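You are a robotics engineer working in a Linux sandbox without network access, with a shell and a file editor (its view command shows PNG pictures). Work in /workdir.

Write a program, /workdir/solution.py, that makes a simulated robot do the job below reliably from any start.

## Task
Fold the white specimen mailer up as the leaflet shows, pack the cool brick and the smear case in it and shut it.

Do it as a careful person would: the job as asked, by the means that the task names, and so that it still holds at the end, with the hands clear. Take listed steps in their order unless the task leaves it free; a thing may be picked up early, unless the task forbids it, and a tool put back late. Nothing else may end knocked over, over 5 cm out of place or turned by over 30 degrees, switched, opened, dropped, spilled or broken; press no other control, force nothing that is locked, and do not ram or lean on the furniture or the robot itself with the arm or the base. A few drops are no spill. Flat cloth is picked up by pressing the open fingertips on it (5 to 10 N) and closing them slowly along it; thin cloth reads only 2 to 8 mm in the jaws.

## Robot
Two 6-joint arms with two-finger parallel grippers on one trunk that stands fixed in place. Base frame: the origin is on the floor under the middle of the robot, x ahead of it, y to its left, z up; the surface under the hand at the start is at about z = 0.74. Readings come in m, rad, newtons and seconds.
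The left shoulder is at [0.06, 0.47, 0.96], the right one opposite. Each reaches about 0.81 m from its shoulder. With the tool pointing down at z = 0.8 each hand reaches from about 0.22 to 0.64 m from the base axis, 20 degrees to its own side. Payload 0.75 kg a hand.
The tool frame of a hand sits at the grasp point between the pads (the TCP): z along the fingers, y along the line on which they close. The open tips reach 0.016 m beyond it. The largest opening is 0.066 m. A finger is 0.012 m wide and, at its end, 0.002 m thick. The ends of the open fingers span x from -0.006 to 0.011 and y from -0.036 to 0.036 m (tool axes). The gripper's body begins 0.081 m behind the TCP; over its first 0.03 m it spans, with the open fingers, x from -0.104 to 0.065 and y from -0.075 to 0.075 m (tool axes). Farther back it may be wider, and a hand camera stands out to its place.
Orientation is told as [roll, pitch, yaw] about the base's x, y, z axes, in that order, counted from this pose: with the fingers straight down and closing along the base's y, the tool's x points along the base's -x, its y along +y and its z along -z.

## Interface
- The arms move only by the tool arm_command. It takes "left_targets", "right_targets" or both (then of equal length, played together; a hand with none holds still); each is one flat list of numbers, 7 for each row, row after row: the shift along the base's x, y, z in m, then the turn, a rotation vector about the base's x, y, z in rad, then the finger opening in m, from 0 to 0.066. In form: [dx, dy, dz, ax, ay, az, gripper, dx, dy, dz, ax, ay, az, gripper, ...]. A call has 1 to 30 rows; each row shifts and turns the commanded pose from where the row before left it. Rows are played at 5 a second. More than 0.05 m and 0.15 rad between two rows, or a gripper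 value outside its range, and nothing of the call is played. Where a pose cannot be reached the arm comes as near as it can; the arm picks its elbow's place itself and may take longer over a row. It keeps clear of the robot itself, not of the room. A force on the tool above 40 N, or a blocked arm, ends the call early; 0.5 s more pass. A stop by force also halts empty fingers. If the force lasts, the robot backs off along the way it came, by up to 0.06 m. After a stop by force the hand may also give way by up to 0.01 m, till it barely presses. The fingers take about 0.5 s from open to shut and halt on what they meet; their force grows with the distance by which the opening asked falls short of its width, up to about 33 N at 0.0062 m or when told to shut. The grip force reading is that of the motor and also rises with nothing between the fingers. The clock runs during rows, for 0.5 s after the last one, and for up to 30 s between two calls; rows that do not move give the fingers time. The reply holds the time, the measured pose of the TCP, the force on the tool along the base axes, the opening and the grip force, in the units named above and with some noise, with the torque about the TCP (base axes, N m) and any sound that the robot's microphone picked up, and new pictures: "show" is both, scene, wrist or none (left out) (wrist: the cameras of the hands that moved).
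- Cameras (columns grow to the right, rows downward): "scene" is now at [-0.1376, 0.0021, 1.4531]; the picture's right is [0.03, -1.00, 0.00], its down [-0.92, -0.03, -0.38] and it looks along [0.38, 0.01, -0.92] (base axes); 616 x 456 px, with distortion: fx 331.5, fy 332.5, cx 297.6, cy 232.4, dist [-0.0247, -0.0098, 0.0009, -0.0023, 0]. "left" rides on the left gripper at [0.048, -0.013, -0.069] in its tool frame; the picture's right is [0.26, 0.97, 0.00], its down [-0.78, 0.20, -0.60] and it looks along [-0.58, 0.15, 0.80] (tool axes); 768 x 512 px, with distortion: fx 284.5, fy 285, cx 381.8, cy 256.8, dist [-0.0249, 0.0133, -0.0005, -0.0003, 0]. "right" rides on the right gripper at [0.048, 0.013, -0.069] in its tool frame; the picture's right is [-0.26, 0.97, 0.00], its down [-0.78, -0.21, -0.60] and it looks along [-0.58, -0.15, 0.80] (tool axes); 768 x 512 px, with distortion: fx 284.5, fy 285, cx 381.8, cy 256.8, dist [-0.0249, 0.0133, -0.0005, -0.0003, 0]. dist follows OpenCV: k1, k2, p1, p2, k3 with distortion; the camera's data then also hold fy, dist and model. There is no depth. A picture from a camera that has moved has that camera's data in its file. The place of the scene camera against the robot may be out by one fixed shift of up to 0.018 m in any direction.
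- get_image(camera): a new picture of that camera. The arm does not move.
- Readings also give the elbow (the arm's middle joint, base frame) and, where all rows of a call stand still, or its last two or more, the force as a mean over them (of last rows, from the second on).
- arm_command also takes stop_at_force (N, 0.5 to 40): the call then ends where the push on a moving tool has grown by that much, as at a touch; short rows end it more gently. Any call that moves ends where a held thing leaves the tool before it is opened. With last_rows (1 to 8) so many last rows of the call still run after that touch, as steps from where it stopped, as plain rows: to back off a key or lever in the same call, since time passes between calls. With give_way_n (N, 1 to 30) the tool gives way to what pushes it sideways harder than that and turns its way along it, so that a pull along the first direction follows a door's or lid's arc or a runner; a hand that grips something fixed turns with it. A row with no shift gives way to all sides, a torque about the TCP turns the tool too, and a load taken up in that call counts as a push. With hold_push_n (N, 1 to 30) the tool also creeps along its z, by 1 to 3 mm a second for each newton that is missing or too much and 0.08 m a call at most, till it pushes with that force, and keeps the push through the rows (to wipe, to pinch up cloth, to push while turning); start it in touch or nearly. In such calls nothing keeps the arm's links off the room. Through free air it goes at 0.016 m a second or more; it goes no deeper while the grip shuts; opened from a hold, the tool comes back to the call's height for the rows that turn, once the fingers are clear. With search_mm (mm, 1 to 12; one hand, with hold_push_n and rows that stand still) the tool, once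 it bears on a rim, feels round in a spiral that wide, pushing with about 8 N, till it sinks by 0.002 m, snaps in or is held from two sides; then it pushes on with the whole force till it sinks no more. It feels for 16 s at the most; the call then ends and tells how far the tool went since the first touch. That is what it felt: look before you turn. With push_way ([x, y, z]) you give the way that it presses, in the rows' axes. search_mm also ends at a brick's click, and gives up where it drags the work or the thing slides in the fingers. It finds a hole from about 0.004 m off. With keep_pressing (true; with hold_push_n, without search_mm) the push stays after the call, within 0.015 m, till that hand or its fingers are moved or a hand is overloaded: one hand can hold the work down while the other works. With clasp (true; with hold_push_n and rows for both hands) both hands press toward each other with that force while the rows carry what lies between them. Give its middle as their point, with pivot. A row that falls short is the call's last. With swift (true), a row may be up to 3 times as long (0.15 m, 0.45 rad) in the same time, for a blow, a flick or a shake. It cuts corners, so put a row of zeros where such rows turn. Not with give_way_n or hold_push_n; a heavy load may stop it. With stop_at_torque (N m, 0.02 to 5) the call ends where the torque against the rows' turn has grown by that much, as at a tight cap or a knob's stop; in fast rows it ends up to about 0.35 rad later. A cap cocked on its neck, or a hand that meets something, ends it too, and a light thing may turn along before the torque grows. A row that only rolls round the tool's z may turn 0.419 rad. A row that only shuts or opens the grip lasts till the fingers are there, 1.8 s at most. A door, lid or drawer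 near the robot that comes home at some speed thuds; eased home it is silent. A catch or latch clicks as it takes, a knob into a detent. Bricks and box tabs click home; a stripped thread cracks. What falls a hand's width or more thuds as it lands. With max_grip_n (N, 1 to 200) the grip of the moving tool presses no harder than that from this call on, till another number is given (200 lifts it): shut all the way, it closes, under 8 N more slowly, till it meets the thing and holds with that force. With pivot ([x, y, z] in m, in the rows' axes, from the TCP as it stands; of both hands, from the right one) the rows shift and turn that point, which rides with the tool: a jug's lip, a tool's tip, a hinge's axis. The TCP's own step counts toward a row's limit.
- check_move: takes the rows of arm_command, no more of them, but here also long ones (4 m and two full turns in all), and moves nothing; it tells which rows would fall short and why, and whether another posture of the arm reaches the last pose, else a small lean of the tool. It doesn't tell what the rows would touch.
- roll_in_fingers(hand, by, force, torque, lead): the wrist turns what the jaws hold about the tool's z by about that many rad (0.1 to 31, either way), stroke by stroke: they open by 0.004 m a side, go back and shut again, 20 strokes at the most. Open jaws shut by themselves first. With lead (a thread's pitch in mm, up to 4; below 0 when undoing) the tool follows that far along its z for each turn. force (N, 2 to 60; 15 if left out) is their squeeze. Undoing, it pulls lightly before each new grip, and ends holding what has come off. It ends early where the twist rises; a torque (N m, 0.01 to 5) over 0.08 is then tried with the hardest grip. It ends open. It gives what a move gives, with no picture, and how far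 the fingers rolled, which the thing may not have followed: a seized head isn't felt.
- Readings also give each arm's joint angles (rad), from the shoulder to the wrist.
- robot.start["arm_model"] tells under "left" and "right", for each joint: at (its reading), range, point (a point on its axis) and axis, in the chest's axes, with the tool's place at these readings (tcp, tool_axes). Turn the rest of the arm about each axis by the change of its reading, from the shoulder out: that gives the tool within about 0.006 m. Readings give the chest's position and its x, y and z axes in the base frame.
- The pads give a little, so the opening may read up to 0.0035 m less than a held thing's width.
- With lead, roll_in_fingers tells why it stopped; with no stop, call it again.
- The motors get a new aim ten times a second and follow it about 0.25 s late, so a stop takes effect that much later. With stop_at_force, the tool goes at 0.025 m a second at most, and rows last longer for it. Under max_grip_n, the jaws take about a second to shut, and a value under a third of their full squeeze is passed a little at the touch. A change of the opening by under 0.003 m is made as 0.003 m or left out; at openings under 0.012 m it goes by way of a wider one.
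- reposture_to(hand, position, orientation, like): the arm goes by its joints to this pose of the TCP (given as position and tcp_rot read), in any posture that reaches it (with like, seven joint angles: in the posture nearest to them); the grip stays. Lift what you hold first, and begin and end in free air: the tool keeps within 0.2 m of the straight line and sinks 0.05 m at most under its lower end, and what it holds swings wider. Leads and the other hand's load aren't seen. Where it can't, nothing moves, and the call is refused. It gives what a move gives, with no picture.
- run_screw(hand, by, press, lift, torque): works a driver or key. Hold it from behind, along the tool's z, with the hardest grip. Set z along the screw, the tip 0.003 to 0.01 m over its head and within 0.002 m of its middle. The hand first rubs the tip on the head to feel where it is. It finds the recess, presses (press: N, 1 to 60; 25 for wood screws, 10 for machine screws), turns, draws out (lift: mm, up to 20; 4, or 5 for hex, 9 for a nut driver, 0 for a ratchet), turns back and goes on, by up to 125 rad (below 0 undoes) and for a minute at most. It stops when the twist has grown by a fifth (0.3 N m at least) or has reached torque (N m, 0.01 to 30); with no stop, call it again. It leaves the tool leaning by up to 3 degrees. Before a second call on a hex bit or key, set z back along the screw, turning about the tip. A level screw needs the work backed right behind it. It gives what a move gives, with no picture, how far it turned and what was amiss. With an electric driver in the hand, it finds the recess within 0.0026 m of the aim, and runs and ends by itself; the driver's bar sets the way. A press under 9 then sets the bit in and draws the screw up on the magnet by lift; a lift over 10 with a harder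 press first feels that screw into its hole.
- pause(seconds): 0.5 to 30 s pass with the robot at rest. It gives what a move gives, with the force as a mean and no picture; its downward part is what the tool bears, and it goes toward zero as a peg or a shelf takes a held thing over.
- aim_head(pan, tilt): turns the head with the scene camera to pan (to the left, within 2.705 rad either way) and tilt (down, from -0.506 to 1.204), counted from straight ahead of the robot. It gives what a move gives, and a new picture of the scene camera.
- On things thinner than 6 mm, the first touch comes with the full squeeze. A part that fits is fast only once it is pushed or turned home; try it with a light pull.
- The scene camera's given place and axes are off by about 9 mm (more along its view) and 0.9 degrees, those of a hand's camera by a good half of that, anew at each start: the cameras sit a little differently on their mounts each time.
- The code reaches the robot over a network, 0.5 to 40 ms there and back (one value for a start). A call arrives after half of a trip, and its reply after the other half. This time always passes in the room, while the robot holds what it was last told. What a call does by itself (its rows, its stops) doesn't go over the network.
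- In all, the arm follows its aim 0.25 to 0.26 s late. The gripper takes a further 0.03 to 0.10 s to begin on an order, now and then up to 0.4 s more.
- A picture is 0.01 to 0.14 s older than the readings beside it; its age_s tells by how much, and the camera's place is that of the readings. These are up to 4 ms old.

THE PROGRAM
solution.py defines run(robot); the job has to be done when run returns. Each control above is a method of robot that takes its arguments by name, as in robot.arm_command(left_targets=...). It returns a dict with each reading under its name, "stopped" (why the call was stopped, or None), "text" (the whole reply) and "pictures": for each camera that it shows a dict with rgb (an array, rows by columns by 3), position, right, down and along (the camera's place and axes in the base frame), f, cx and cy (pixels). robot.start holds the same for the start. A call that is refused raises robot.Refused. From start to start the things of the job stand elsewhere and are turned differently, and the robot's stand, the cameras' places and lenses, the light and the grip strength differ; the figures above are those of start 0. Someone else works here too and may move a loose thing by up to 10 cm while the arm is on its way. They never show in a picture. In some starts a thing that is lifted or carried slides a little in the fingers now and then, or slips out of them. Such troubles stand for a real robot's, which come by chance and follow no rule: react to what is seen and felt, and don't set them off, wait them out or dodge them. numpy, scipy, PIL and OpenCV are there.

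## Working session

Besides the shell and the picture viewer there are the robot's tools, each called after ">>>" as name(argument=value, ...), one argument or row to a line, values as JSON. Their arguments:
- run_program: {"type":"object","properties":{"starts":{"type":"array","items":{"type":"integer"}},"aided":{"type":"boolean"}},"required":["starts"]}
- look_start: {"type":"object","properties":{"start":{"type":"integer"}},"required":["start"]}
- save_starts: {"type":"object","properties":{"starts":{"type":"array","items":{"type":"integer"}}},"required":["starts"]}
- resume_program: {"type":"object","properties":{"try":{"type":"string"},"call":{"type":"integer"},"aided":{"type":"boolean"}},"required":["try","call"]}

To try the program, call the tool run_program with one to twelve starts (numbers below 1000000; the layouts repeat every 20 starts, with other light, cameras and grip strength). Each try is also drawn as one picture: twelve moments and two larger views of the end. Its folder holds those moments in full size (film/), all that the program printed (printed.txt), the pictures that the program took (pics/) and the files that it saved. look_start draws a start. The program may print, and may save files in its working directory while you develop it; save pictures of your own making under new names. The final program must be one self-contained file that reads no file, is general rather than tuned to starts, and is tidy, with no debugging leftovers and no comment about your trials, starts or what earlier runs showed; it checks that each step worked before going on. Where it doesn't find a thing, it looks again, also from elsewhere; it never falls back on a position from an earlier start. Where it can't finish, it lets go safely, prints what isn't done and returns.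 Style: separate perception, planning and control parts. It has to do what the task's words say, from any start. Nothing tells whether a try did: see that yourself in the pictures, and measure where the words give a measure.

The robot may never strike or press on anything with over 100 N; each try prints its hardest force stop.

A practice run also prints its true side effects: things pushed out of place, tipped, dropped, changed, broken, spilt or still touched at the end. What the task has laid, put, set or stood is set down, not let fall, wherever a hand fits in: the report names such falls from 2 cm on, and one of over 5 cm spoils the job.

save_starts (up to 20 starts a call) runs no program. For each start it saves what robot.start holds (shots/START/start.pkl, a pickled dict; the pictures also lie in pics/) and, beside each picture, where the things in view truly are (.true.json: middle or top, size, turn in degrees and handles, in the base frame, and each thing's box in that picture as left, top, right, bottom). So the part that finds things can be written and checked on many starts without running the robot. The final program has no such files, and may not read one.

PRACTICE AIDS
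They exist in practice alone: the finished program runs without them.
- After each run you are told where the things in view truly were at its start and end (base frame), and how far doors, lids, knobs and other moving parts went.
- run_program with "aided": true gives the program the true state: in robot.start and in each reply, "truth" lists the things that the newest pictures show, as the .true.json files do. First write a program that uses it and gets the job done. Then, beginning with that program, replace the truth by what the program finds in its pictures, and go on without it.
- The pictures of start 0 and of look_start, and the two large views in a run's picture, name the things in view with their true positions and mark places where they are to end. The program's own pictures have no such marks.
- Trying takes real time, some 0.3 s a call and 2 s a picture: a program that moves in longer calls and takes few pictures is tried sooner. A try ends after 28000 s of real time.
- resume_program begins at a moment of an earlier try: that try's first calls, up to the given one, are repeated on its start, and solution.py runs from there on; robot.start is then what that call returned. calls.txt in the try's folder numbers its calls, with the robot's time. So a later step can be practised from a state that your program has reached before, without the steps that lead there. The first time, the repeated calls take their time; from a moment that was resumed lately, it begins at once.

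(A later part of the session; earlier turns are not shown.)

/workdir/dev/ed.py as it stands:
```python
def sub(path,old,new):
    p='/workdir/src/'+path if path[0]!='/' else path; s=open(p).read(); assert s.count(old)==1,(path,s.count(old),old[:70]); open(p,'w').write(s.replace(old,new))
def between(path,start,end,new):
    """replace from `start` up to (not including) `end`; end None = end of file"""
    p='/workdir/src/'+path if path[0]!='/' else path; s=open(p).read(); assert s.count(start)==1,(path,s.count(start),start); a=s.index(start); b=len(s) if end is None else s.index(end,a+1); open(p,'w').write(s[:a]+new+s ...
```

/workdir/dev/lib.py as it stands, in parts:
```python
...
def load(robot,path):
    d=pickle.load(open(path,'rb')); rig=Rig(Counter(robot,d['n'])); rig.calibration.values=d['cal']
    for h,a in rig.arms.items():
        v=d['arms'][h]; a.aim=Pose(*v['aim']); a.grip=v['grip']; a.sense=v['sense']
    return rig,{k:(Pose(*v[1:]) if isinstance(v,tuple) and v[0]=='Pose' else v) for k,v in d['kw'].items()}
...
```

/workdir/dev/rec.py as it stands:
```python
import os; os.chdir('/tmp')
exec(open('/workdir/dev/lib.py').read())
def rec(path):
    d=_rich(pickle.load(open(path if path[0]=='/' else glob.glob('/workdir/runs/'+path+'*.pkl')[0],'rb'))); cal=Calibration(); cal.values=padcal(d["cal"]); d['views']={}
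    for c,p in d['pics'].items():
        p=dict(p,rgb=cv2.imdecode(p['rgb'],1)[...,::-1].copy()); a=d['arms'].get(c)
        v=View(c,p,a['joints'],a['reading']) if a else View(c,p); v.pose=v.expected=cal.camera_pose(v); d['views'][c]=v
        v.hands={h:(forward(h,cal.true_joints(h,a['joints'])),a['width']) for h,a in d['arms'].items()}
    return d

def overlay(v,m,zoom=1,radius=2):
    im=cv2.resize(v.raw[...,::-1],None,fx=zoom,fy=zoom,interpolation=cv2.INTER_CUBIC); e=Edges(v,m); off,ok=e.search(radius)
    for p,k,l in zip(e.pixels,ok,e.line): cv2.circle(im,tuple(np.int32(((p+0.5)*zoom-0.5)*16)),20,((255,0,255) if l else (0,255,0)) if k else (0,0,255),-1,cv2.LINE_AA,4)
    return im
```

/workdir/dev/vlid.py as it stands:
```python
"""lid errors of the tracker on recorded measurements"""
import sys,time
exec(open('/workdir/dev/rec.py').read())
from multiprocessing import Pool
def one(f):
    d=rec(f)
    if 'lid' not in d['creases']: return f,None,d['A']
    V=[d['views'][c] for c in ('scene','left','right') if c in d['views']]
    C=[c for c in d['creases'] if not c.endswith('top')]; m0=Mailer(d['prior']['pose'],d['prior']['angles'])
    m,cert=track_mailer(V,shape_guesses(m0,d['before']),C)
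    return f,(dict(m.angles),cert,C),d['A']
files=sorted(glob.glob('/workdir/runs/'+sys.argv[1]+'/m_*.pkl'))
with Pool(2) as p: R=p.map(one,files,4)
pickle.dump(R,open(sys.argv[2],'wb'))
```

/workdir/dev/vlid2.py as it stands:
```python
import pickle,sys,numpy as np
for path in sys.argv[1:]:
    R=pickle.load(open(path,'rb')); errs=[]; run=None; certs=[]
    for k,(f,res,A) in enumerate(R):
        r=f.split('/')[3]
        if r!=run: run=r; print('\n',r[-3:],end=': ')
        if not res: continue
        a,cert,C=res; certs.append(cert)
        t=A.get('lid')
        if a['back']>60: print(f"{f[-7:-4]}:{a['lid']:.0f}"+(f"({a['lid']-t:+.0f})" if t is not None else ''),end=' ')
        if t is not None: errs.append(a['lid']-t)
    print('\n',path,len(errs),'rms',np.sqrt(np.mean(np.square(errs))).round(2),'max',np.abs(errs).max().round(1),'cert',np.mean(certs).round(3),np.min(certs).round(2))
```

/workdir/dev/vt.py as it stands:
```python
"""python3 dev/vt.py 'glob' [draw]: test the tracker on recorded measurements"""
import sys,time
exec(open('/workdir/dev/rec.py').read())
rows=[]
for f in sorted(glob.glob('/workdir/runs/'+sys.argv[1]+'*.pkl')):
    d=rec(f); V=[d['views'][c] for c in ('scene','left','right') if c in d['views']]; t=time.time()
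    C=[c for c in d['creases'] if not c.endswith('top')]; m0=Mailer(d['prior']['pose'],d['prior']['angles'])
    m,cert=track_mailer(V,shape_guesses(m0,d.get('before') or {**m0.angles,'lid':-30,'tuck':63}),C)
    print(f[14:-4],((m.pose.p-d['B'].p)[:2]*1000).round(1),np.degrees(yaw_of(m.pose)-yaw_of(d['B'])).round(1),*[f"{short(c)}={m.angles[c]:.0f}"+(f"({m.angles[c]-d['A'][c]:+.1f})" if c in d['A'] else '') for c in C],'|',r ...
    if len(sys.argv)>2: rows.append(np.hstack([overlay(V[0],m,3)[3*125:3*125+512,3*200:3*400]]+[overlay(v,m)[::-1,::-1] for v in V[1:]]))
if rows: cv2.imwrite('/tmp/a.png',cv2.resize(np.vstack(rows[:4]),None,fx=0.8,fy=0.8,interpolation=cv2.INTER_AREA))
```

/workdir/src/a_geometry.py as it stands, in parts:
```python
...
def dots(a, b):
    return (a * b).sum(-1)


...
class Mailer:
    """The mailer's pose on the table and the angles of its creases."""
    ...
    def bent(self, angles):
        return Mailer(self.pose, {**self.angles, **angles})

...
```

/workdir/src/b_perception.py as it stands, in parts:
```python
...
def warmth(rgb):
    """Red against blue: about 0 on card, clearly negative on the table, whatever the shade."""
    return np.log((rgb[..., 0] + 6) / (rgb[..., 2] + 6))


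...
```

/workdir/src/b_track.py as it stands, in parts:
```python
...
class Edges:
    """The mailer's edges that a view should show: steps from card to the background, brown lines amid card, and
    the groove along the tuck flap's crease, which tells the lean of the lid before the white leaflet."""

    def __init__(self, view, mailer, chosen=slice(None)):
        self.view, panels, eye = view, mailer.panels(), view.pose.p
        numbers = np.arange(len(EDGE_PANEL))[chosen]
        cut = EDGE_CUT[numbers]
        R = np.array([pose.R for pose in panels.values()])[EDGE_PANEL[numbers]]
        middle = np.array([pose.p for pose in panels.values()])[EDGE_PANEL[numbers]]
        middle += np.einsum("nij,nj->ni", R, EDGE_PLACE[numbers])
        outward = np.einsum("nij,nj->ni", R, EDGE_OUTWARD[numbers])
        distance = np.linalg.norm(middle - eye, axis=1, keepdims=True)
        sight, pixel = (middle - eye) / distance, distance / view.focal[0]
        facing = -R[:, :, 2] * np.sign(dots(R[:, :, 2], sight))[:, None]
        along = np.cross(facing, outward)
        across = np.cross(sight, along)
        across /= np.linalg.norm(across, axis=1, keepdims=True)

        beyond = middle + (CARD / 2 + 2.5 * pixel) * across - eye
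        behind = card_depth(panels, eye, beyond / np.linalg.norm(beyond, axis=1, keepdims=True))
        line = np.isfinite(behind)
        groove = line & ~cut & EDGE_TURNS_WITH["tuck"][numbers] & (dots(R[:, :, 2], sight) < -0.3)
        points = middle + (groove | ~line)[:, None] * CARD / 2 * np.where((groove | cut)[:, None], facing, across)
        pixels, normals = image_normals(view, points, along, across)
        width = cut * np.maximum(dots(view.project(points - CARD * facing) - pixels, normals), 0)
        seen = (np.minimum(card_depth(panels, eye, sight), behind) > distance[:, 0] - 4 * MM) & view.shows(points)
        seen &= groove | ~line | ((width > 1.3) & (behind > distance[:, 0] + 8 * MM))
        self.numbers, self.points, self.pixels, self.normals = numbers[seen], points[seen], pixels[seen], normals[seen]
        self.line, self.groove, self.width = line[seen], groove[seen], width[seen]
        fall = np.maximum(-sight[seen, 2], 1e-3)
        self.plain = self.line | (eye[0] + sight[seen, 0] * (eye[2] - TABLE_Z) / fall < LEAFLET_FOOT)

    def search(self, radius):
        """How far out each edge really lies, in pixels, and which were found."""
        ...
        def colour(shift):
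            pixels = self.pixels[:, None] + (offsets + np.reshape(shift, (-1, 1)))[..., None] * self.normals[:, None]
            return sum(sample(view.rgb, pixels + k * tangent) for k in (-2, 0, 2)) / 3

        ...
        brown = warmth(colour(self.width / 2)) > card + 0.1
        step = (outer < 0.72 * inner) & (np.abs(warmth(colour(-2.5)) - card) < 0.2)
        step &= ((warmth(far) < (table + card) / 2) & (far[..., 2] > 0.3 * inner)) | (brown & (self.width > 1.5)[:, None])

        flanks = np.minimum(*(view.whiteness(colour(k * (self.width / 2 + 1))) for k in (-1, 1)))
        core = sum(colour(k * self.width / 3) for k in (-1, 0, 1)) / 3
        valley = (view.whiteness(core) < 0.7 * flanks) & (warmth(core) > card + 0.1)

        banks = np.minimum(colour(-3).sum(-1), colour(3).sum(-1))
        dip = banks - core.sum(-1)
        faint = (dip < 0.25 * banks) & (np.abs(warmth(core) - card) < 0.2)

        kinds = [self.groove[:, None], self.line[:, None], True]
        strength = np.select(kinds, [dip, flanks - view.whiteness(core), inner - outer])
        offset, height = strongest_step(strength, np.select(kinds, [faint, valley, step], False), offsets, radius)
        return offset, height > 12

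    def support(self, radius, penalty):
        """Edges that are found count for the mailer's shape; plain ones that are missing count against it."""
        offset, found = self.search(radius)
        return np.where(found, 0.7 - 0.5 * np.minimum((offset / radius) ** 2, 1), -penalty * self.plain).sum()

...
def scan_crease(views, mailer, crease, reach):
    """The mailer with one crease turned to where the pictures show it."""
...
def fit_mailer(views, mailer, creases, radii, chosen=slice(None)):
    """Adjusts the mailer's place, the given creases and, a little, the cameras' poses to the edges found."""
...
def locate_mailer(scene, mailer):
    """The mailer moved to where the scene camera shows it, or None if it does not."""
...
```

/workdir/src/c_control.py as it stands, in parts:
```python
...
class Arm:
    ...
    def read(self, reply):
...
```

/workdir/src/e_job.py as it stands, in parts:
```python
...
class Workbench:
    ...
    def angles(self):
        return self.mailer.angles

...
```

View /tmp/a.png

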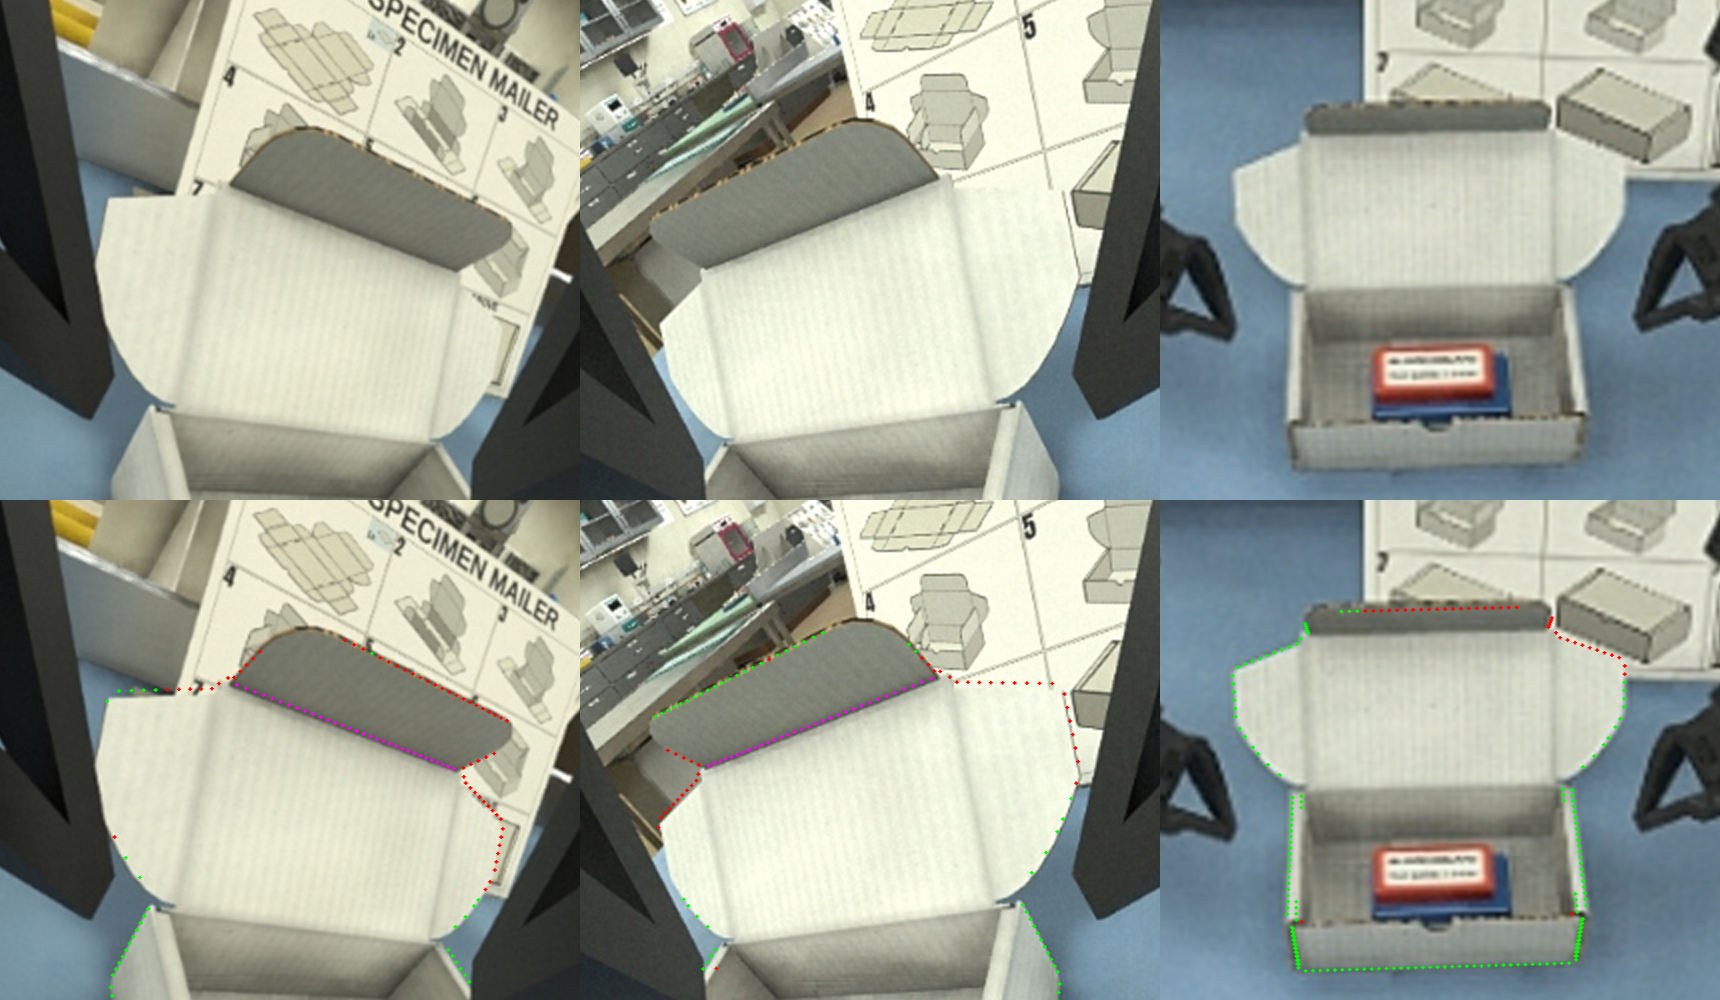

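```bash
cd /workdir && export OMP_NUM_THREADS=1; python3 - <<'E'
exec(open('/workdir/dev/ed.py').read())
sub('b_track.py','''        banks = np.minimum(colour(-3).sum(-1), colour(3).sum(-1))
        dip = banks - core.sum(-1)
        faint = (dip < 0.25 * banks) & (np.abs(warmth(core) - card) < 0.2)
''','''        if self.tuck_in_shade:
            dip, faint = outer - inner, inner < 0.88 * outer
        else:
            dip = np.minimum(colour(-3).sum(-1), colour(3).sum(-1)) - core.sum(-1)
            faint = dip < 0.3 * core.sum(-1)
        faint &= np.abs(warmth(core) - card) < 0.2
''')
sub('b_track.py','''        self.line, self.groove, self.width = line[seen], groove[seen], width[seen]
''','''        self.line, self.groove, self.width = line[seen], groove[seen], width[seen]
        self.tuck_in_shade = mailer.angles["tuck"] > 30
''')
sub('b_track.py','''(dots(R[:, :, 2], sight) < -0.3)''','''(dots(R[:, :, 2], sight) < -0.3)''')
E
for n in 557 573 595 622 649; do python3 dev/vt.py "094_start207/m_$n"; done; time python3 dev/vlid.py '094_*' /tmp/lid1.pkl; python3 dev/vlid2.py /tmp/lid1.pkl
```

```text
094_start207/m_557 [-2.9  3.5] 0.2 tuck=14 lid=-38 | 0.92 0.9 0.91 0.94 2.2s
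094_start207/m_573 [-2.9  3.3] 0.5 tuck=17 lid=-38(+1.2) | 0.91 0.87 0.93 0.93 2.2s
094_start207/m_595 [-2.7  3.8] 0.3 tuck=66 lid=-36(+1.2) | 0.9 0.88 0.9 0.92 2.0s
094_start207/m_622 [-2.7  3.4] 0.5 lid=-35 RW=92(-0.5) | 0.91 0.9 0.9 0.94 1.9s
094_start207/m_649 [-2.4  3.7] 0.3 LW=93(+0.5) lid=-35 | 0.9 0.89 0.91 0.92 1.9s

 201: 203:-24 234:-26 258:-27 280:-27 300:-25 367:-28 381:-27 462:-28 475:-28 485:-29(-1) 517:-30 537:-30(-1) 558:-37(-11) 597:-29 624:-29 652:91(+0) 
 207: 219:-30 252:-30 274:-32 296:-32 317:-30 384:-33 397:-33 476:-34 489:-34 509:-34 529:-35 557:-38 573:-38(+1) 595:-36(+1) 622:-35 649:-35 672:91(-0) 
 208: 199:-30 240:-36 259:-36 281:-36 303:-36 323:-31 391:-34 404:-34 483:-35(-1) 496:-35(-0) 516:-35(-1) 536:-35 570:-32 599:-34 626:-37(+0) 655:91(+0) 
 210: 206:-28 237:-28 259:-29 281:-30 301:-29 368:-30 381:-30 448:-31 461:-31 482:-33 514:-33 548:-30 575:-32 602:-32 629:90(-1) 
 212: 186:-29 217:-30 240:-31 262:-31 282:-30 349:-32 362:-32 443:-33 456:-32 476:-33 496:-33 530:-31 557:-35 585:-35 614:91(-1) 
 213: 235:-30 266:-30 288:-31 310:-31 330:-30 398:-33 411:-33 479:-33 493:-33 514:-34 535:-34 556:-30 595:-31 622:-34 647:91(-0) 
 215: 211:-28 244:-29 267:-29 290:-30 311:-28 379:-31 392:-31 472:-32 485:-33 505:-33 525:-33(-1) 558:-31 585:-33 612:-33 635:92(+1) 
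 216: 187:-28 218:-28 241:-30 263:-30 283:-28 352:-31 365:-31 432:-31 446:-31 467:-33 488:-33 522:-34 549:-34(+0) 576:-34(+1) 604:91(+0) 
 /tmp/lid1.pkl 46 rms 1.65 max 10.6 cert 0.919 0.82
real	5m2.845s
user	9m55.376s
sys	0m1.420s
```

```bash
cd /workdir && export OMP_NUM_THREADS=1; python3 dev/vt.py "094_start201/m_558" draw;  python3 - <<'E'
exec(open('/workdir/dev/rec.py').read())
d=rec(f'/workdir/runs/094_start201/m_558.pkl'); print(d['A'],d['prior']['angles'])
V=[d['views'][c] for c in ('scene','left','right')]
m0=Mailer(d['prior']['pose'],d['prior']['angles'])
m=locate_mailer(V[0],m0); creases=['lid','tuck']
steady = ~np.any([EDGE_TURNS_WITH[crease] for crease in creases], 0)
m=fit_mailer(V,m,[],(12,8,5),steady)
for tuck in (60,63,66,72):
  for lid in np.arange(-39,-20,1.5):
    s=m.bent({'lid':lid,'tuck':tuck}); E=[Edges(v,s,EDGE_TURNS_WITH['lid']) for v in V]
    print(tuck,lid,[round(e.support(3,1.2)) for e in E],round(sum(e.support(3,1.2) for e in E)),[(int(e.groove.sum()),int((e.search(3)[1]&e.groove).sum())) for e in E])
E
```

```text
094_start201/m_558 [ 2.5 -3.2] -0.7 lid=-37(-10.6) tuck=61(-1.2) | 0.87 0.83 0.88 0.91 2.0s
{'left top': 92.8, 'right top': 92.5, 'left front ear': 89.5, 'right front ear': 89.5, 'left wing': -0.1, 'right wing': 1.3, 'left outer': 89.5, 'right outer': 89.5, 'left inner': 86.5, 'right inner': 86.8, 'left back ear': 89.5, 'tuck': 62.0, 'front': 89.4, 'lid': -26.4} {'front': np.float64(89.13738654190206), 'back': np.float64(90.00257728564978), 'lid': np.float64(-30.013351563927465), 'tuck': 66, 'left front ear': np.float64(87.4991744467612), 'left back ear': np.float64(88.80530852121697), 'left wing': 0.0, 'left outer': 90, 'left top': 88, 'left inner': 92, 'right front ear': np.float64(89.16391602570005), 'right back ear': np.float64(87.71084070350145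), 'right wing': 0.0, 'right outer': 90, 'right top': 88, 'right inner': 92}
60 -39.0 [10, 27, 16] 53 [(32, 15), (32, 30), (32, 27)]
60 -37.5 [10, 31, 24] 65 [(32, 15), (32, 30), (32, 28)]
60 -36.0 [11, 31, 23] 66 [(32, 15), (32, 30), (32, 28)]
60 -34.5 [13, 27, 23] 63 [(32, 16), (32, 30), (32, 29)]
60 -33.0 [15, 21, 24] 60 [(32, 16), (32, 29), (32, 31)]
60 -31.5 [14, 8, 22] 44 [(32, 15), (32, 21), (32, 30)]
60 -30.0 [26, 0, 17] 43 [(0, 0), (32, 16), (32, 26)]
60 -28.5 [26, -8, 7] 25 [(0, 0), (32, 11), (32, 17)]
60 -27.0 [26, -10, 8] 25 [(0, 0), (32, 10), (32, 16)]
60 -25.5 [26, -5, 0] 21 [(0, 0), (32, 12), (32, 13)]
60 -24.0 [26, -8, 0] 17 [(0, 0), (32, 10), (32, 13)]
60 -22.5 [24, -7, 7] 24 [(0, 0), (32, 10), (32, 17)]
60 -21.0 [23, -2, 0] 21 [(0, 0), (32, 13), (32, 14)]
63 -39.0 [10, 30, 17] 56 [(32, 15), (32, 30), (32, 27)]
63 -37.5 [10, 33, 22] 65 [(32, 15), (32, 30), (32, 27)]
63 -36.0 [11, 33, 25] 69 [(32, 15), (32, 30), (32, 28)]
63 -34.5 [13, 30, 25] 68 [(32, 16), (32, 30), (32, 29)]
63 -33.0 [26, 27, 26] 79 [(0, 0), (32, 29), (32, 31)]
63 -31.5 [26, 13, 27] 67 [(0, 0), (32, 21), (32, 31)]
63 -30.0 [26, 9, 20] 55 [(0, 0), (32, 17), (32, 26)]
63 -28.5 [26, -1, 12] 37 [(0, 0), (32, 11), (32, 17)]
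63 -27.0 [26, -3, 15] 38 [(0, 0), (32, 10), (32, 17)]
63 -25.5 [25, 0, 3] 29 [(0, 0), (32, 12), (32, 13)]
63 -24.0 [24, -5, 0] 18 [(0, 0), (32, 10), (32, 13)]
63 -22.5 [24, -6, 5] 23 [(0, 0), (32, 10), (32, 17)]
63 -21.0 [23, -4, -2] 17 [(0, 0), (32, 13), (32, 14)]
66 -39.0 [10, 21, 11] 41 [(32, 15), (32, 30), (32, 26)]
66 -37.5 [10, 24, 19] 54 [(32, 15), (32, 30), (32, 28)]
66 -36.0 [25, 25, 22] 72 [(0, 0), (32, 30), (32, 28)]
66 -34.5 [25, 24, 19] 68 [(0, 0), (32, 30), (32, 27)]
66 -33.0 [26, 21, 25] 72 [(0, 0), (32, 29), (32, 31)]
66 -31.5 [25, 10, 23] 58 [(0, 0), (32, 22), (32, 31)]
66 -30.0 [26, 3, 21] 49 [(0, 0), (32, 17), (32, 28)]
66 -28.5 [25, -9, 8] 24 [(0, 0), (32, 10), (32, 17)]
66 -27.0 [24, -10, 10] 24 [(0, 0), (32, 10), (32, 17)]
66 -25.5 [24, -8, -3] 13 [(0, 0), (32, 12), (32, 13)]
66 -24.0 [24, -15, -4] 5 [(0, 0), (32, 10), (32, 14)]
66 -22.5 [24, -17, -3] 4 [(0, 0), (32, 10), (32, 16)]
66 -21.0 [23, -13, -7] 3 [(0, 0), (32, 13), (29, 12)]
72 -39.0 [24, 19, 9] 52 [(0, 0), (32, 30), (32, 26)]
72 -37.5 [24, 20, 17] 61 [(0, 0), (32, 30), (32, 28)]
72 -36.0 [24, 19, 19] 62 [(0, 0), (32, 30), (32, 28)]
72 -34.5 [24, 16, 18] 57 [(0, 0), (32, 30), (32, 28)]
72 -33.0 [24, 12, 20] 56 [(0, 0), (32, 29), (32, 31)]
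72 -31.5 [23, 5, 19] 48 [(0, 0), (32, 26), (32, 31)]
72 -30.0 [23, -7, 19] 36 [(0, 0), (32, 17), (32, 30)]
72 -28.5 [24, -16, 5] 13 [(0, 0), (32, 11), (32, 18)]
72 -27.0 [24, -15, 5] 13 [(0, 0), (32, 11), (31, 16)]
72 -25.5 [24, -16, -4] 4 [(0, 0), (28, 8), (26, 10)]
72 -24.0 [25, -14, -1] 10 [(0, 0), (22, 5), (20, 8)]
72 -22.5 [27, -9, 5] 23 [(0, 0), (16, 4), (14, 8)]
72 -21.0 [26, 2, 10] 38 [(0, 0), (9, 6), (8, 7)]
```

View /tmp/a.png

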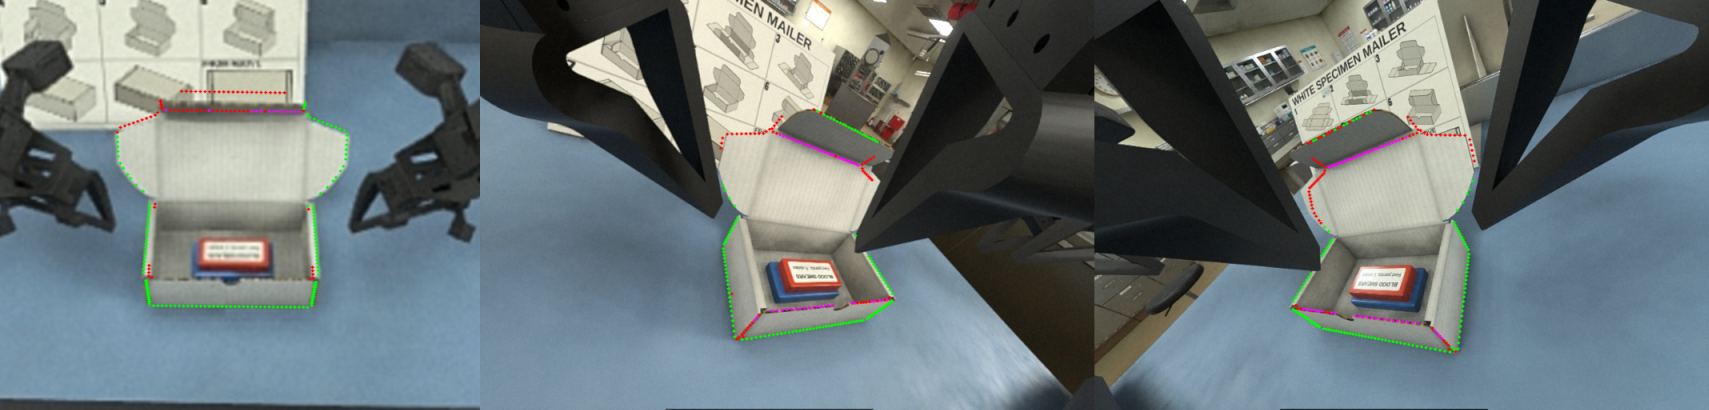

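```bash
cd /workdir && export OMP_NUM_THREADS=1; python3 - <<'E'
exec(open('/workdir/dev/ed.py').read())
sub('b_track.py','''        if self.tuck_in_shade:
            dip, faint = outer - inner, inner < 0.88 * outer
        else:
            dip = np.minimum(colour(-3).sum(-1), colour(3).sum(-1)) - core.sum(-1)
            faint = dip < 0.3 * core.sum(-1)
        faint &= np.abs(warmth(core) - card) < 0.2
''','''        dip = np.minimum(colour(-3).sum(-1), colour(3).sum(-1)) - core.sum(-1)
        faint = (dip < 0.3 * core.sum(-1)) & (np.abs(warmth(core) - card) < 0.2)
''')
sub('b_track.py','''        self.tuck_in_shade = mailer.angles["tuck"] > 30
''','')
sub('b_track.py','''(dots(R[:, :, 2], sight) < -0.3)''','''(dots(R[:, :, 2], sight) < -0.3) & (mailer.angles["tuck"] < 30)''')
sub('b_track.py','''the groove along the tuck flap's crease, which''','''the groove of the unfolded tuck flap, which''')
E
time python3 dev/vlid.py '094_*' /tmp/lid1.pkl; python3 dev/vlid2.py /tmp/lid1.pkl; python3 - <<'E'
import pickle,numpy as np
A=pickle.load(open('/tmp/lid0.pkl','rb'));B=pickle.load(open('/tmp/lid1.pkl','rb'))
for (f,a,T),(_,b,_) in zip(A,B):
    if a:
        d={c:(round(a[0][c],1),round(b[0][c],1),T.get(c)) for c in a[2] if abs(a[0][c]-b[0][c])>1.2 and 'inner' not in c}
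        if d or b[1]<a[1]-0.03: print(f[-16:-4],d,round(a[1],2),round(b[1],2))
E
```

```text
 201: 203:-24 234:-26 258:-27 280:-27 300:-25 367:-28 381:-27 462:-28 475:-28 485:-29(-1) 517:-30 537:-30(-1) 558:-27(-1) 597:-29 624:-28 652:91(+0) 
 207: 219:-30 252:-30 274:-32 296:-32 317:-30 384:-33 397:-33 476:-34 489:-34 509:-34 529:-35 557:-38 573:-38(+1) 595:-35(+2) 622:-32 649:-32 672:91(-0) 
 208: 199:-30 240:-36 259:-36 281:-36 303:-36 323:-31 391:-34 404:-34 483:-35(-1) 496:-35(-0) 516:-35(-1) 536:-35 570:-33 599:-34 626:-37(-0) 655:91(+0) 
 210: 206:-28 237:-28 259:-29 281:-30 301:-29 368:-30 381:-30 448:-31 461:-31 482:-33 514:-33 548:-30 575:-31 602:-32 629:90(-1) 
 212: 186:-29 217:-30 240:-31 262:-31 282:-30 349:-32 362:-32 443:-33 456:-32 476:-33 496:-33 530:-31 557:-35 585:-34 614:91(-1) 
 213: 235:-30 266:-30 288:-31 310:-31 330:-30 398:-33 411:-33 479:-33 493:-33 514:-34 535:-34 556:-31 595:-31 622:-33 647:91(-0) 
 215: 211:-28 244:-29 267:-29 290:-30 311:-28 379:-31 392:-31 472:-32 485:-33 505:-33 525:-33(-1) 558:-30 585:-32 612:-33 635:92(+1) 
 216: 187:-28 218:-28 241:-30 263:-30 283:-28 352:-31 365:-31 432:-31 446:-31 467:-33 488:-33 522:-34 549:-34(+0) 576:-34(+2) 604:91(+0) 
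 /tmp/lid1.pkl 46 rms 0.58 max 1.8 cert 0.918 0.82
art201/m_558 {'lid': (np.float64(-25.8), np.float64(-27.0), -26.4), 'tuck': (np.float64(62.5), np.float64(-14.4), 62.0)} 0.91 0.91
art207/m_252 {'lid': (np.float64(-32.4), np.float64(-30.4), None)} 0.95 0.96
art207/m_317 {'lid': (np.float64(-29.1), np.float64(-30.3), None)} 0.92 0.93
art207/m_384 {'lid': (np.float64(-29.9), np.float64(-32.9), None)} 0.9 0.92
art207/m_397 {'lid': (np.float64(-30.5), np.float64(-32.8), None)} 0.9 0.91
art207/m_509 {'back': (np.float64(88.1), np.float64(90.0), None), 'lid': (np.float64(-23.8), np.float64(-34.5), None)} 0.89 0.92
art207/m_529 {'back': (np.float64(88.5), np.float64(90.2), None), 'lid': (np.float64(-24.4), np.float64(-34.6), None)} 0.89 0.91
art207/m_557 {'tuck': (np.float64(-18.2), np.float64(14.5), None), 'lid': (np.float64(-22.6), np.float64(-38.2), None)} 0.9 0.92
art207/m_573 {'tuck': (np.float64(-14.4), np.float64(17.2), None), 'lid': (np.float64(-37.0), np.float64(-38.4), -39.6)} 0.9 0.91
art207/m_595 {'tuck': (np.float64(66.5), np.float64(-55.9), None)} 0.88 0.88
art208/m_199 {'lid': (np.float64(-6.9), np.float64(-29.7), None), 'back': (np.float64(77.9), np.float64(88.0), None)} 0.83 0.86
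art208/m_323 {'lid': (np.float64(-27.9), np.float64(-31.0), None)} 0.93 0.94
art208/m_391 {'lid': (np.float64(-33.1), np.float64(-34.5), None)} 0.93 0.93
art208/m_404 {'lid': (np.float64(-32.9), np.float64(-34.5), None)} 0.93 0.93
art210/m_301 {'lid': (np.float64(-27.7), np.float64(-28.9), None)} 0.93 0.94
art210/m_368 {'lid': (np.float64(-28.8), np.float64(-30.0), None)} 0.89 0.91
art210/m_381 {'lid': (np.float64(-28.8), np.float64(-30.1), None)} 0.93 0.93
art212/m_530 {'tuck': (np.float64(63.9), np.float64(-43.2), 63.7)} 0.89 0.89
art213/m_330 {'lid': (np.float64(-28.1), np.float64(-29.7), None)} 0.93 0.94
art213/m_398 {'lid': (np.float64(-31.2), np.float64(-32.7), None)} 0.91 0.93
art213/m_411 {'lid': (np.float64(-31.2), np.float64(-32.8), None)} 0.92 0.94
art213/m_556 {'tuck': (np.float64(63.1), np.float64(-55.4), 63.2), 'lid': (np.float64(-30.0), np.float64(-31.2), None)} 0.9 0.9
art216/m_522 {'tuck': (np.float64(66.3), np.float64(-46.1), 66.3)} 0.9 0.91
real	5m4.032s
user	9m57.331s
sys	0m1.259s
```

```bash
cd /workdir && export OMP_NUM_THREADS=1; python3 - <<'E'
exec(open('/workdir/dev/ed.py').read())
sub('b_track.py','''        dip = np.minimum(colour(-3).sum(-1), colour(3).sum(-1)) - core.sum(-1)
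        faint = (dip < 0.3 * core.sum(-1)) & (np.abs(warmth(core) - card) < 0.2)
''','''        darker, lighter = np.sort([colour(k).sum(-1) for k in (-3, 3)], 0)
        dip = darker - core.sum(-1)
        faint = (dip < 0.25 * darker) & (darker > 0.88 * lighter) & (np.abs(warmth(core) - card) < 0.2)
''')
E
cat > dev/vlid3.py <<'E'
import pickle,numpy as np,sys
A=pickle.load(open(sys.argv[1],'rb'));B=pickle.load(open(sys.argv[2],'rb'))
for (f,a,T),(_,b,_) in zip(A,B):
    if a:
        d={c:(round(float(a[0][c]),1),round(float(b[0][c]),1),T.get(c)) for c in a[2] if abs(a[0][c]-b[0][c])>2.5 and 'inner' not in c}
        if d or b[1]<a[1]-0.03: print(f[-16:-4],d,round(a[1],2),round(b[1],2))
E
time python3 dev/vlid.py '094_*' /tmp/lid1.pkl; python3 dev/vlid2.py /tmp/lid1.pkl | tail -1; python3 dev/vlid3.py /tmp/lid0.pkl /tmp/lid1.pkl
```

```text
 /tmp/lid1.pkl 46 rms 0.65 max 2.6 cert 0.918 0.82
art201/m_558 {'tuck': (62.5, -8.0, 62.0)} 0.91 0.9
art207/m_384 {'lid': (-29.9, -32.9, None)} 0.9 0.92
art207/m_509 {'lid': (-23.8, -34.5, None)} 0.89 0.92
art207/m_529 {'lid': (-24.4, -34.6, None)} 0.89 0.91
art207/m_557 {'tuck': (-18.2, 14.5, None), 'lid': (-22.6, -38.2, None)} 0.9 0.92
art207/m_573 {'tuck': (-14.4, 17.2, None)} 0.9 0.91
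art208/m_199 {'lid': (-6.9, -29.7, None), 'back': (77.9, 88.0, None)} 0.83 0.86
art208/m_323 {'lid': (-27.9, -31.0, None)} 0.93 0.94
real	4m30.294s
user	8m51.061s
sys	0m1.129s
```

```bash
cd /workdir && export OMP_NUM_THREADS=1; cat > /tmp/t.py <<'E'
import sys
exec(open('/workdir/dev/rec.py').read())
for f in sys.argv[1:]:
    d=rec(f'/workdir/runs/{f}.pkl')
    V=[d['views'][c] for c in ('scene','left','right')]
    m0=Mailer(d['prior']['pose'],d['prior']['angles'])
    m=locate_mailer(V[0],m0); creases=['lid','tuck']
    steady = ~np.any([EDGE_TURNS_WITH[crease] for crease in creases], 0)
    m=fit_mailer(V,m,[],(12,8,5),steady); m=scan_crease(V,m,'lid',180); print(f,m.angles['lid'],d['A'].get('lid'),d['A'].get('tuck'))
    out=[]
    for tuck in np.arange(-15,100,6):
        s=m.bent({'tuck':tuck}); E=[Edges(v,s) for v in V]
        out.append(f"{tuck}:{round(sum(e.support(3,1.2) for e in E))}[{sum(int((e.search(3)[1]&e.groove).sum()) for e in E)}/{sum(int(e.groove.sum()) for e in E)}]")
    print(*out)
E
python3 /tmp/t.py 094_start201/m_558 094_start207/m_595 094_start212/m_530 094_start213/m_556 094_start216/m_522 094_start207/m_557
```

```text
094_start201/m_558 -30.013351563927465 -26.4 62.0
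-15:311[82/96] -9:307[80/96] -3:310[82/96] 3:307[81/96] 9:307[81/96] 15:312[84/96] 21:307[82/96] 27:302[80/96] 33:272[0/0] 39:272[0/0] 45:272[0/0] 51:271[0/0] 57:272[0/0] 63:294[0/0] 69:270[0/0] 75:268[0/0] 81:271[0/0] 87:271[0/0] 93:271[0/0] 99:270[0/0]
094_start207/m_595 -36.9870504200136 -37.1 None
-15:191[26/96] -9:189[25/96] -3:187[24/96] 3:183[22/96] 9:187[24/96] 15:186[24/96] 21:186[24/96] 27:186[24/96] 33:264[0/0] 39:264[0/0] 45:264[0/0] 51:264[0/0] 57:266[0/0] 63:278[0/0] 69:277[0/0] 75:264[0/0] 81:262[0/0] 87:263[0/0] 93:265[0/0] 99:265[0/0]
094_start212/m_530 -29.908820673890283 None 63.7
-15:296[60/96] -9:288[56/96] -3:294[59/96] 3:302[63/96] 9:292[58/96] 15:298[62/96] 21:297[61/96] 27:297[61/96] 33:302[0/0] 39:303[0/0] 45:304[0/0] 51:304[0/0] 57:304[0/0] 63:325[0/0] 69:305[0/0] 75:301[0/0] 81:304[0/0] 87:304[0/0] 93:303[0/0] 99:303[0/0]
094_start213/m_556 -30.284824432644108 None 63.2
-15:291[76/96] -9:291[76/96] -3:285[73/96] 3:283[72/96] 9:272[66/96] 15:283[73/96] 21:284[74/96] 27:281[73/96] 33:270[0/0] 39:270[0/0] 45:270[0/0] 51:270[0/0] 57:270[0/0] 63:290[0/0] 69:270[0/0] 75:270[0/0] 81:270[0/0] 87:270[0/0] 93:270[0/0] 99:270[0/0]
094_start216/m_522 -33.3992704968312 None 66.3
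-15:272[55/96] -9:278[58/96] -3:278[58/96] 3:279[59/96] 9:269[54/96] 15:271[55/96] 21:279[60/96] 27:284[63/96] 33:292[0/0] 39:293[0/0] 45:292[0/0] 51:293[0/0] 57:299[0/0] 63:310[0/0] 69:314[0/0] 75:290[0/0] 81:291[0/0] 87:293[0/0] 93:293[0/0] 99:292[0/0]
094_start207/m_557 -39.401313641295886 None None
-15:336[95/96] -9:336[95/96] -3:336[95/96] 3:336[95/96] 9:336[95/96] 15:336[95/96] 21:336[95/96] 27:335[95/96] 33:272[0/0] 39:271[0/0] 45:271[0/0] 51:271[0/0] 57:271[0/0] 63:272[0/0] 69:272[0/0] 75:271[0/0] 81:273[0/0] 87:268[0/0] 93:271[0/0] 99:271[0/0]
```

```bash
cd /workdir && export OMP_NUM_THREADS=1; python3 - <<'E'
exec(open('/workdir/dev/ed.py').read())
sub('b_track.py','''        darker, lighter = np.sort([colour(k).sum(-1) for k in (-3, 3)], 0)
        dip = darker - core.sum(-1)
        faint = (dip < 0.25 * darker) & (darker > 0.88 * lighter) & (np.abs(warmth(core) - card) < 0.2)
''','''        banks = [colour(k).sum(-1) for k in (-3, 3, 6)]
        dip = np.min(banks, 0) - core.sum(-1)
        faint = (core.sum(-1) > 0.8 * np.max(banks, 0)) & (np.abs(warmth(core) - card) < 0.2)
''')
E
python3 /tmp/t.py 094_start201/m_558 094_start207/m_595 094_start212/m_530 094_start213/m_556 094_start216/m_522 094_start207/m_557 094_start215/m_558 094_start210/m_548 094_start208/m_570;  python3 dev/vlid.py '094_*' /tmp/lid1.pkl; python3 dev/vlid2.py /tmp/lid1.pkl | tail -1; python3 dev/vlid3.py /tmp/lid0.pkl /tmp/lid1.pkl
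```

```text
094_start201/m_558 -30.013351563927465 -26.4 62.0
-15:157[0/96] -9:157[0/96] -3:157[0/96] 3:157[0/96] 9:157[0/96] 15:157[0/96] 21:157[0/96] 27:156[0/96] 33:272[0/0] 39:272[0/0] 45:272[0/0] 51:271[0/0] 57:272[0/0] 63:294[0/0] 69:270[0/0] 75:268[0/0] 81:271[0/0] 87:271[0/0] 93:271[0/0] 99:270[0/0]
094_start207/m_595 -36.9870504200136 -37.1 None
-15:148[0/96] -9:148[0/96] -3:148[0/96] 3:148[0/96] 9:149[0/96] 15:149[0/96] 21:149[0/96] 27:149[0/96] 33:264[0/0] 39:264[0/0] 45:264[0/0] 51:264[0/0] 57:266[0/0] 63:278[0/0] 69:277[0/0] 75:264[0/0] 81:262[0/0] 87:263[0/0] 93:265[0/0] 99:265[0/0]
094_start212/m_530 -29.908820673890283 None 63.7
-15:187[0/96] -9:187[0/96] -3:187[0/96] 3:187[0/96] 9:187[0/96] 15:187[0/96] 21:187[0/96] 27:187[0/96] 33:302[0/0] 39:303[0/0] 45:304[0/0] 51:304[0/0] 57:304[0/0] 63:325[0/0] 69:305[0/0] 75:301[0/0] 81:304[0/0] 87:304[0/0] 93:303[0/0] 99:303[0/0]
094_start213/m_556 -30.284824432644108 None 63.2
-15:154[0/96] -9:154[0/96] -3:154[0/96] 3:154[0/96] 9:154[0/96] 15:154[0/96] 21:154[0/96] 27:154[0/96] 33:270[0/0] 39:270[0/0] 45:270[0/0] 51:270[0/0] 57:270[0/0] 63:290[0/0] 69:270[0/0] 75:270[0/0] 81:270[0/0] 87:270[0/0] 93:270[0/0] 99:270[0/0]
094_start216/m_522 -33.3992704968312 None 66.3
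-15:175[0/96] -9:175[0/96] -3:175[0/96] 3:175[0/96] 9:175[0/96] 15:176[0/96] 21:176[0/96] 27:176[0/96] 33:292[0/0] 39:293[0/0] 45:292[0/0] 51:293[0/0] 57:299[0/0] 63:310[0/0] 69:314[0/0] 75:290[0/0] 81:291[0/0] 87:293[0/0] 93:293[0/0] 99:292[0/0]
094_start207/m_557 -39.401313641295886 None None
-15:336[95/96] -9:336[95/96] -3:336[95/96] 3:336[95/96] 9:336[95/96] 15:336[95/96] 21:336[95/96] 27:335[95/96] 33:272[0/0] 39:271[0/0] 45:271[0/0] 51:271[0/0] 57:271[0/0] 63:272[0/0] 69:272[0/0] 75:271[0/0] 81:273[0/0] 87:268[0/0] 93:271[0/0] 99:271[0/0]
094_start215/m_558 -29.76500619749544 None 63.7
-15:176[0/96] -9:176[0/96] -3:176[0/96] 3:176[0/96] 9:176[0/96] 15:176[0/96] 21:176[0/96] 27:176[0/96] 33:292[0/0] 39:292[0/0] 45:292[0/0] 51:293[0/0] 57:295[0/0] 63:316[0/0] 69:296[0/0] 75:291[0/0] 81:291[0/0] 87:291[0/0] 93:293[0/0] 99:294[0/0]
094_start210/m_548 -29.72595235582775 None None
-15:178[0/96] -9:178[0/96] -3:178[0/96] 3:178[0/96] 9:178[0/96] 15:178[0/96] 21:178[0/96] 27:178[0/96] 33:293[0/0] 39:294[0/0] 45:294[0/0] 51:295[0/0] 57:297[0/0] 63:317[0/0] 69:296[0/0] 75:292[0/0] 81:296[0/0] 87:295[0/0] 93:295[0/0] 99:294[0/0]
094_start208/m_570 -31.91097715821539 None 64.1
-15:141[0/96] -9:141[0/96] -3:141[0/96] 3:141[0/96] 9:141[0/96] 15:141[0/96] 21:141[0/96] 27:141[0/96] 33:256[0/0] 39:256[0/0] 45:256[0/0] 51:257[0/0] 57:259[0/0] 63:275[0/0] 69:260[0/0] 75:256[0/0] 81:256[0/0] 87:256[0/0] 93:256[0/0] 99:256[0/0]
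 /tmp/lid1.pkl 46 rms 0.64 max 2.6 cert 0.918 0.82
art207/m_384 {'lid': (-29.9, -32.9, None)} 0.9 0.92
art207/m_509 {'lid': (-23.8, -34.5, None)} 0.89 0.92
art207/m_529 {'lid': (-24.4, -34.6, None)} 0.89 0.91
art207/m_557 {'tuck': (-18.2, 14.4, None), 'lid': (-22.6, -38.2, None)} 0.9 0.91
art207/m_573 {'tuck': (-14.4, 16.6, None)} 0.9 0.91
art208/m_199 {'lid': (-6.9, -29.6, None), 'back': (77.9, 87.9, None)} 0.83 0.86
art208/m_323 {'lid': (-27.9, -31.0, None)} 0.93 0.93
```

```bash
cd /workdir && export OMP_NUM_THREADS=1; ls runs | tr '\n' ' '; cat > /tmp/t2.py <<'E'
import sys
exec(open('/workdir/dev/rec.py').read())
for run in sorted(glob.glob('/workdir/runs/08[4-7]_*')+glob.glob('/workdir/runs/094_*')):
    fs=sorted(glob.glob(run+'/m_*.pkl')); out=[]
    for f,g in list(zip(fs,fs[1:]))[::3]:
        d=rec(f); e=rec(g)
        if 'before' not in e: continue
        V=[d['views'][c] for c in ('scene','left','right') if c in d['views']]
        m=Mailer(d['prior']['pose'],e['before'])
        m=locate_mailer(V[0],m) or m
        m=fit_mailer(V,m,[],(8,5,3))
        s=''
        for v in V:
            E=Edges(v,m); n=E.groove.sum()
            s+= '-' if n<5 else str(min(9,int(10*(E.search(2)[1]&E.groove).sum()/n)))
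        out.append(s)
    print(run[14:],*out)
E
python3 /tmp/t2.py
```

```text
002_start3 003_start12 003_start18 004_start12 005_start1 005_start12 005_start2 006_start12 007_start12 008_start12 009_start12 010_start12 011_start12 012_start12 013_start12 014_start12 015_start12 016_start12 017_start12 018_start12 019_start12 020_start12 021_start12 022_start12 023_start12 024_start12 025_start12 026_start12 027_start12 028_start12 029_start12 030_start12 031_start12 032_start12 033_start12 034_start12 035_start12 036_start12 037_start12 038_start12 039_start12 040_start12 041_start12 042_start12 043_start12 044_start12 045_start12 046_start12 047_start12 048_start12 049_start12 050_start12 051_start12 052_start12 053_start12 054_start12 055_start12 056_start12 057_start12 058_start12 059_start12 060_start12 061_start12 062_start12 063_start12 064_start12 065_start12 066_start12 067_start12 068_start12 069_start12 070_start1 070_start16 070_start3 070_start8 071_start16 071_start3 071_start8 072_start16 073_start16 074_start3 075_start16 076_start3 077_start16 078_start16 079_start16 080_start16 081_start3 082_start0 082_start10 082_start15 082_start4 082_start7 082_start8 083_start4 084_start8 085_start8 086_start1 086_start10 086_start13 086_start14 086_start15 086_start8 087_start11 087_start14 087_start2 087_start5 087_start6 087_start9 088_start112 088_start117 088_start118 088_start119 088_start120 088_start123 088_start124 088_start127 089_start112 089_start127 090_start127 091_start127 092_start127 093_start127 094_start201 094_start207 094_start208 094_start210 094_start212 094_start213 094_start215 094_start216 084_start8
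085_start8
086_start1 --- --- 998 999 999 989 999 999 999 --- ---
086_start10 --- --- 999 999 999 999 999 999 999 ---
086_start13 --- 999 999 999 999 999 999 999 99 ---
086_start14 --- --- --- ---
086_start15 --- 9-- 999 999 999 999 999 999 999 999 ---
086_start8 --- 989 999 999 999 999 999 999 999 99 ---
087_start11 --- -- -- 999 999 999 999 999 999 999 999 ---
087_start14 --- 9- 999 999 999 999 999 99 999 ---
087_start2 --- --- --- 999 999 999 999 999 999 99 999 ---
087_start5 --- 999 999 999 999 999 999 999 999 ---
087_start6 --- -- 999 999 999 989 999 999 99 ---
087_start9 --- -- 999 999 999 999 999 99 999 ---
094_start201 --- -- 999 999 999 989 999 999 99 999 ---
094_start207 --- -- 999 999 999 999 999 999 99 999 999 ---
094_start208 --- 999 900 999 999 999 999 999 99 ---
094_start210 --- -- 929 999 999 999 999 999 99 ---
094_start212 --- 9- 999 999 999 999 999 999 99 ---
094_start213 --- -- 999 999 999 999 999 999 999 --- ---
094_start215 --- -- 999 999 999 999 999 999 999 999 ---
094_start216 --- -- 999 999 999 999 999 99 999 ---
```

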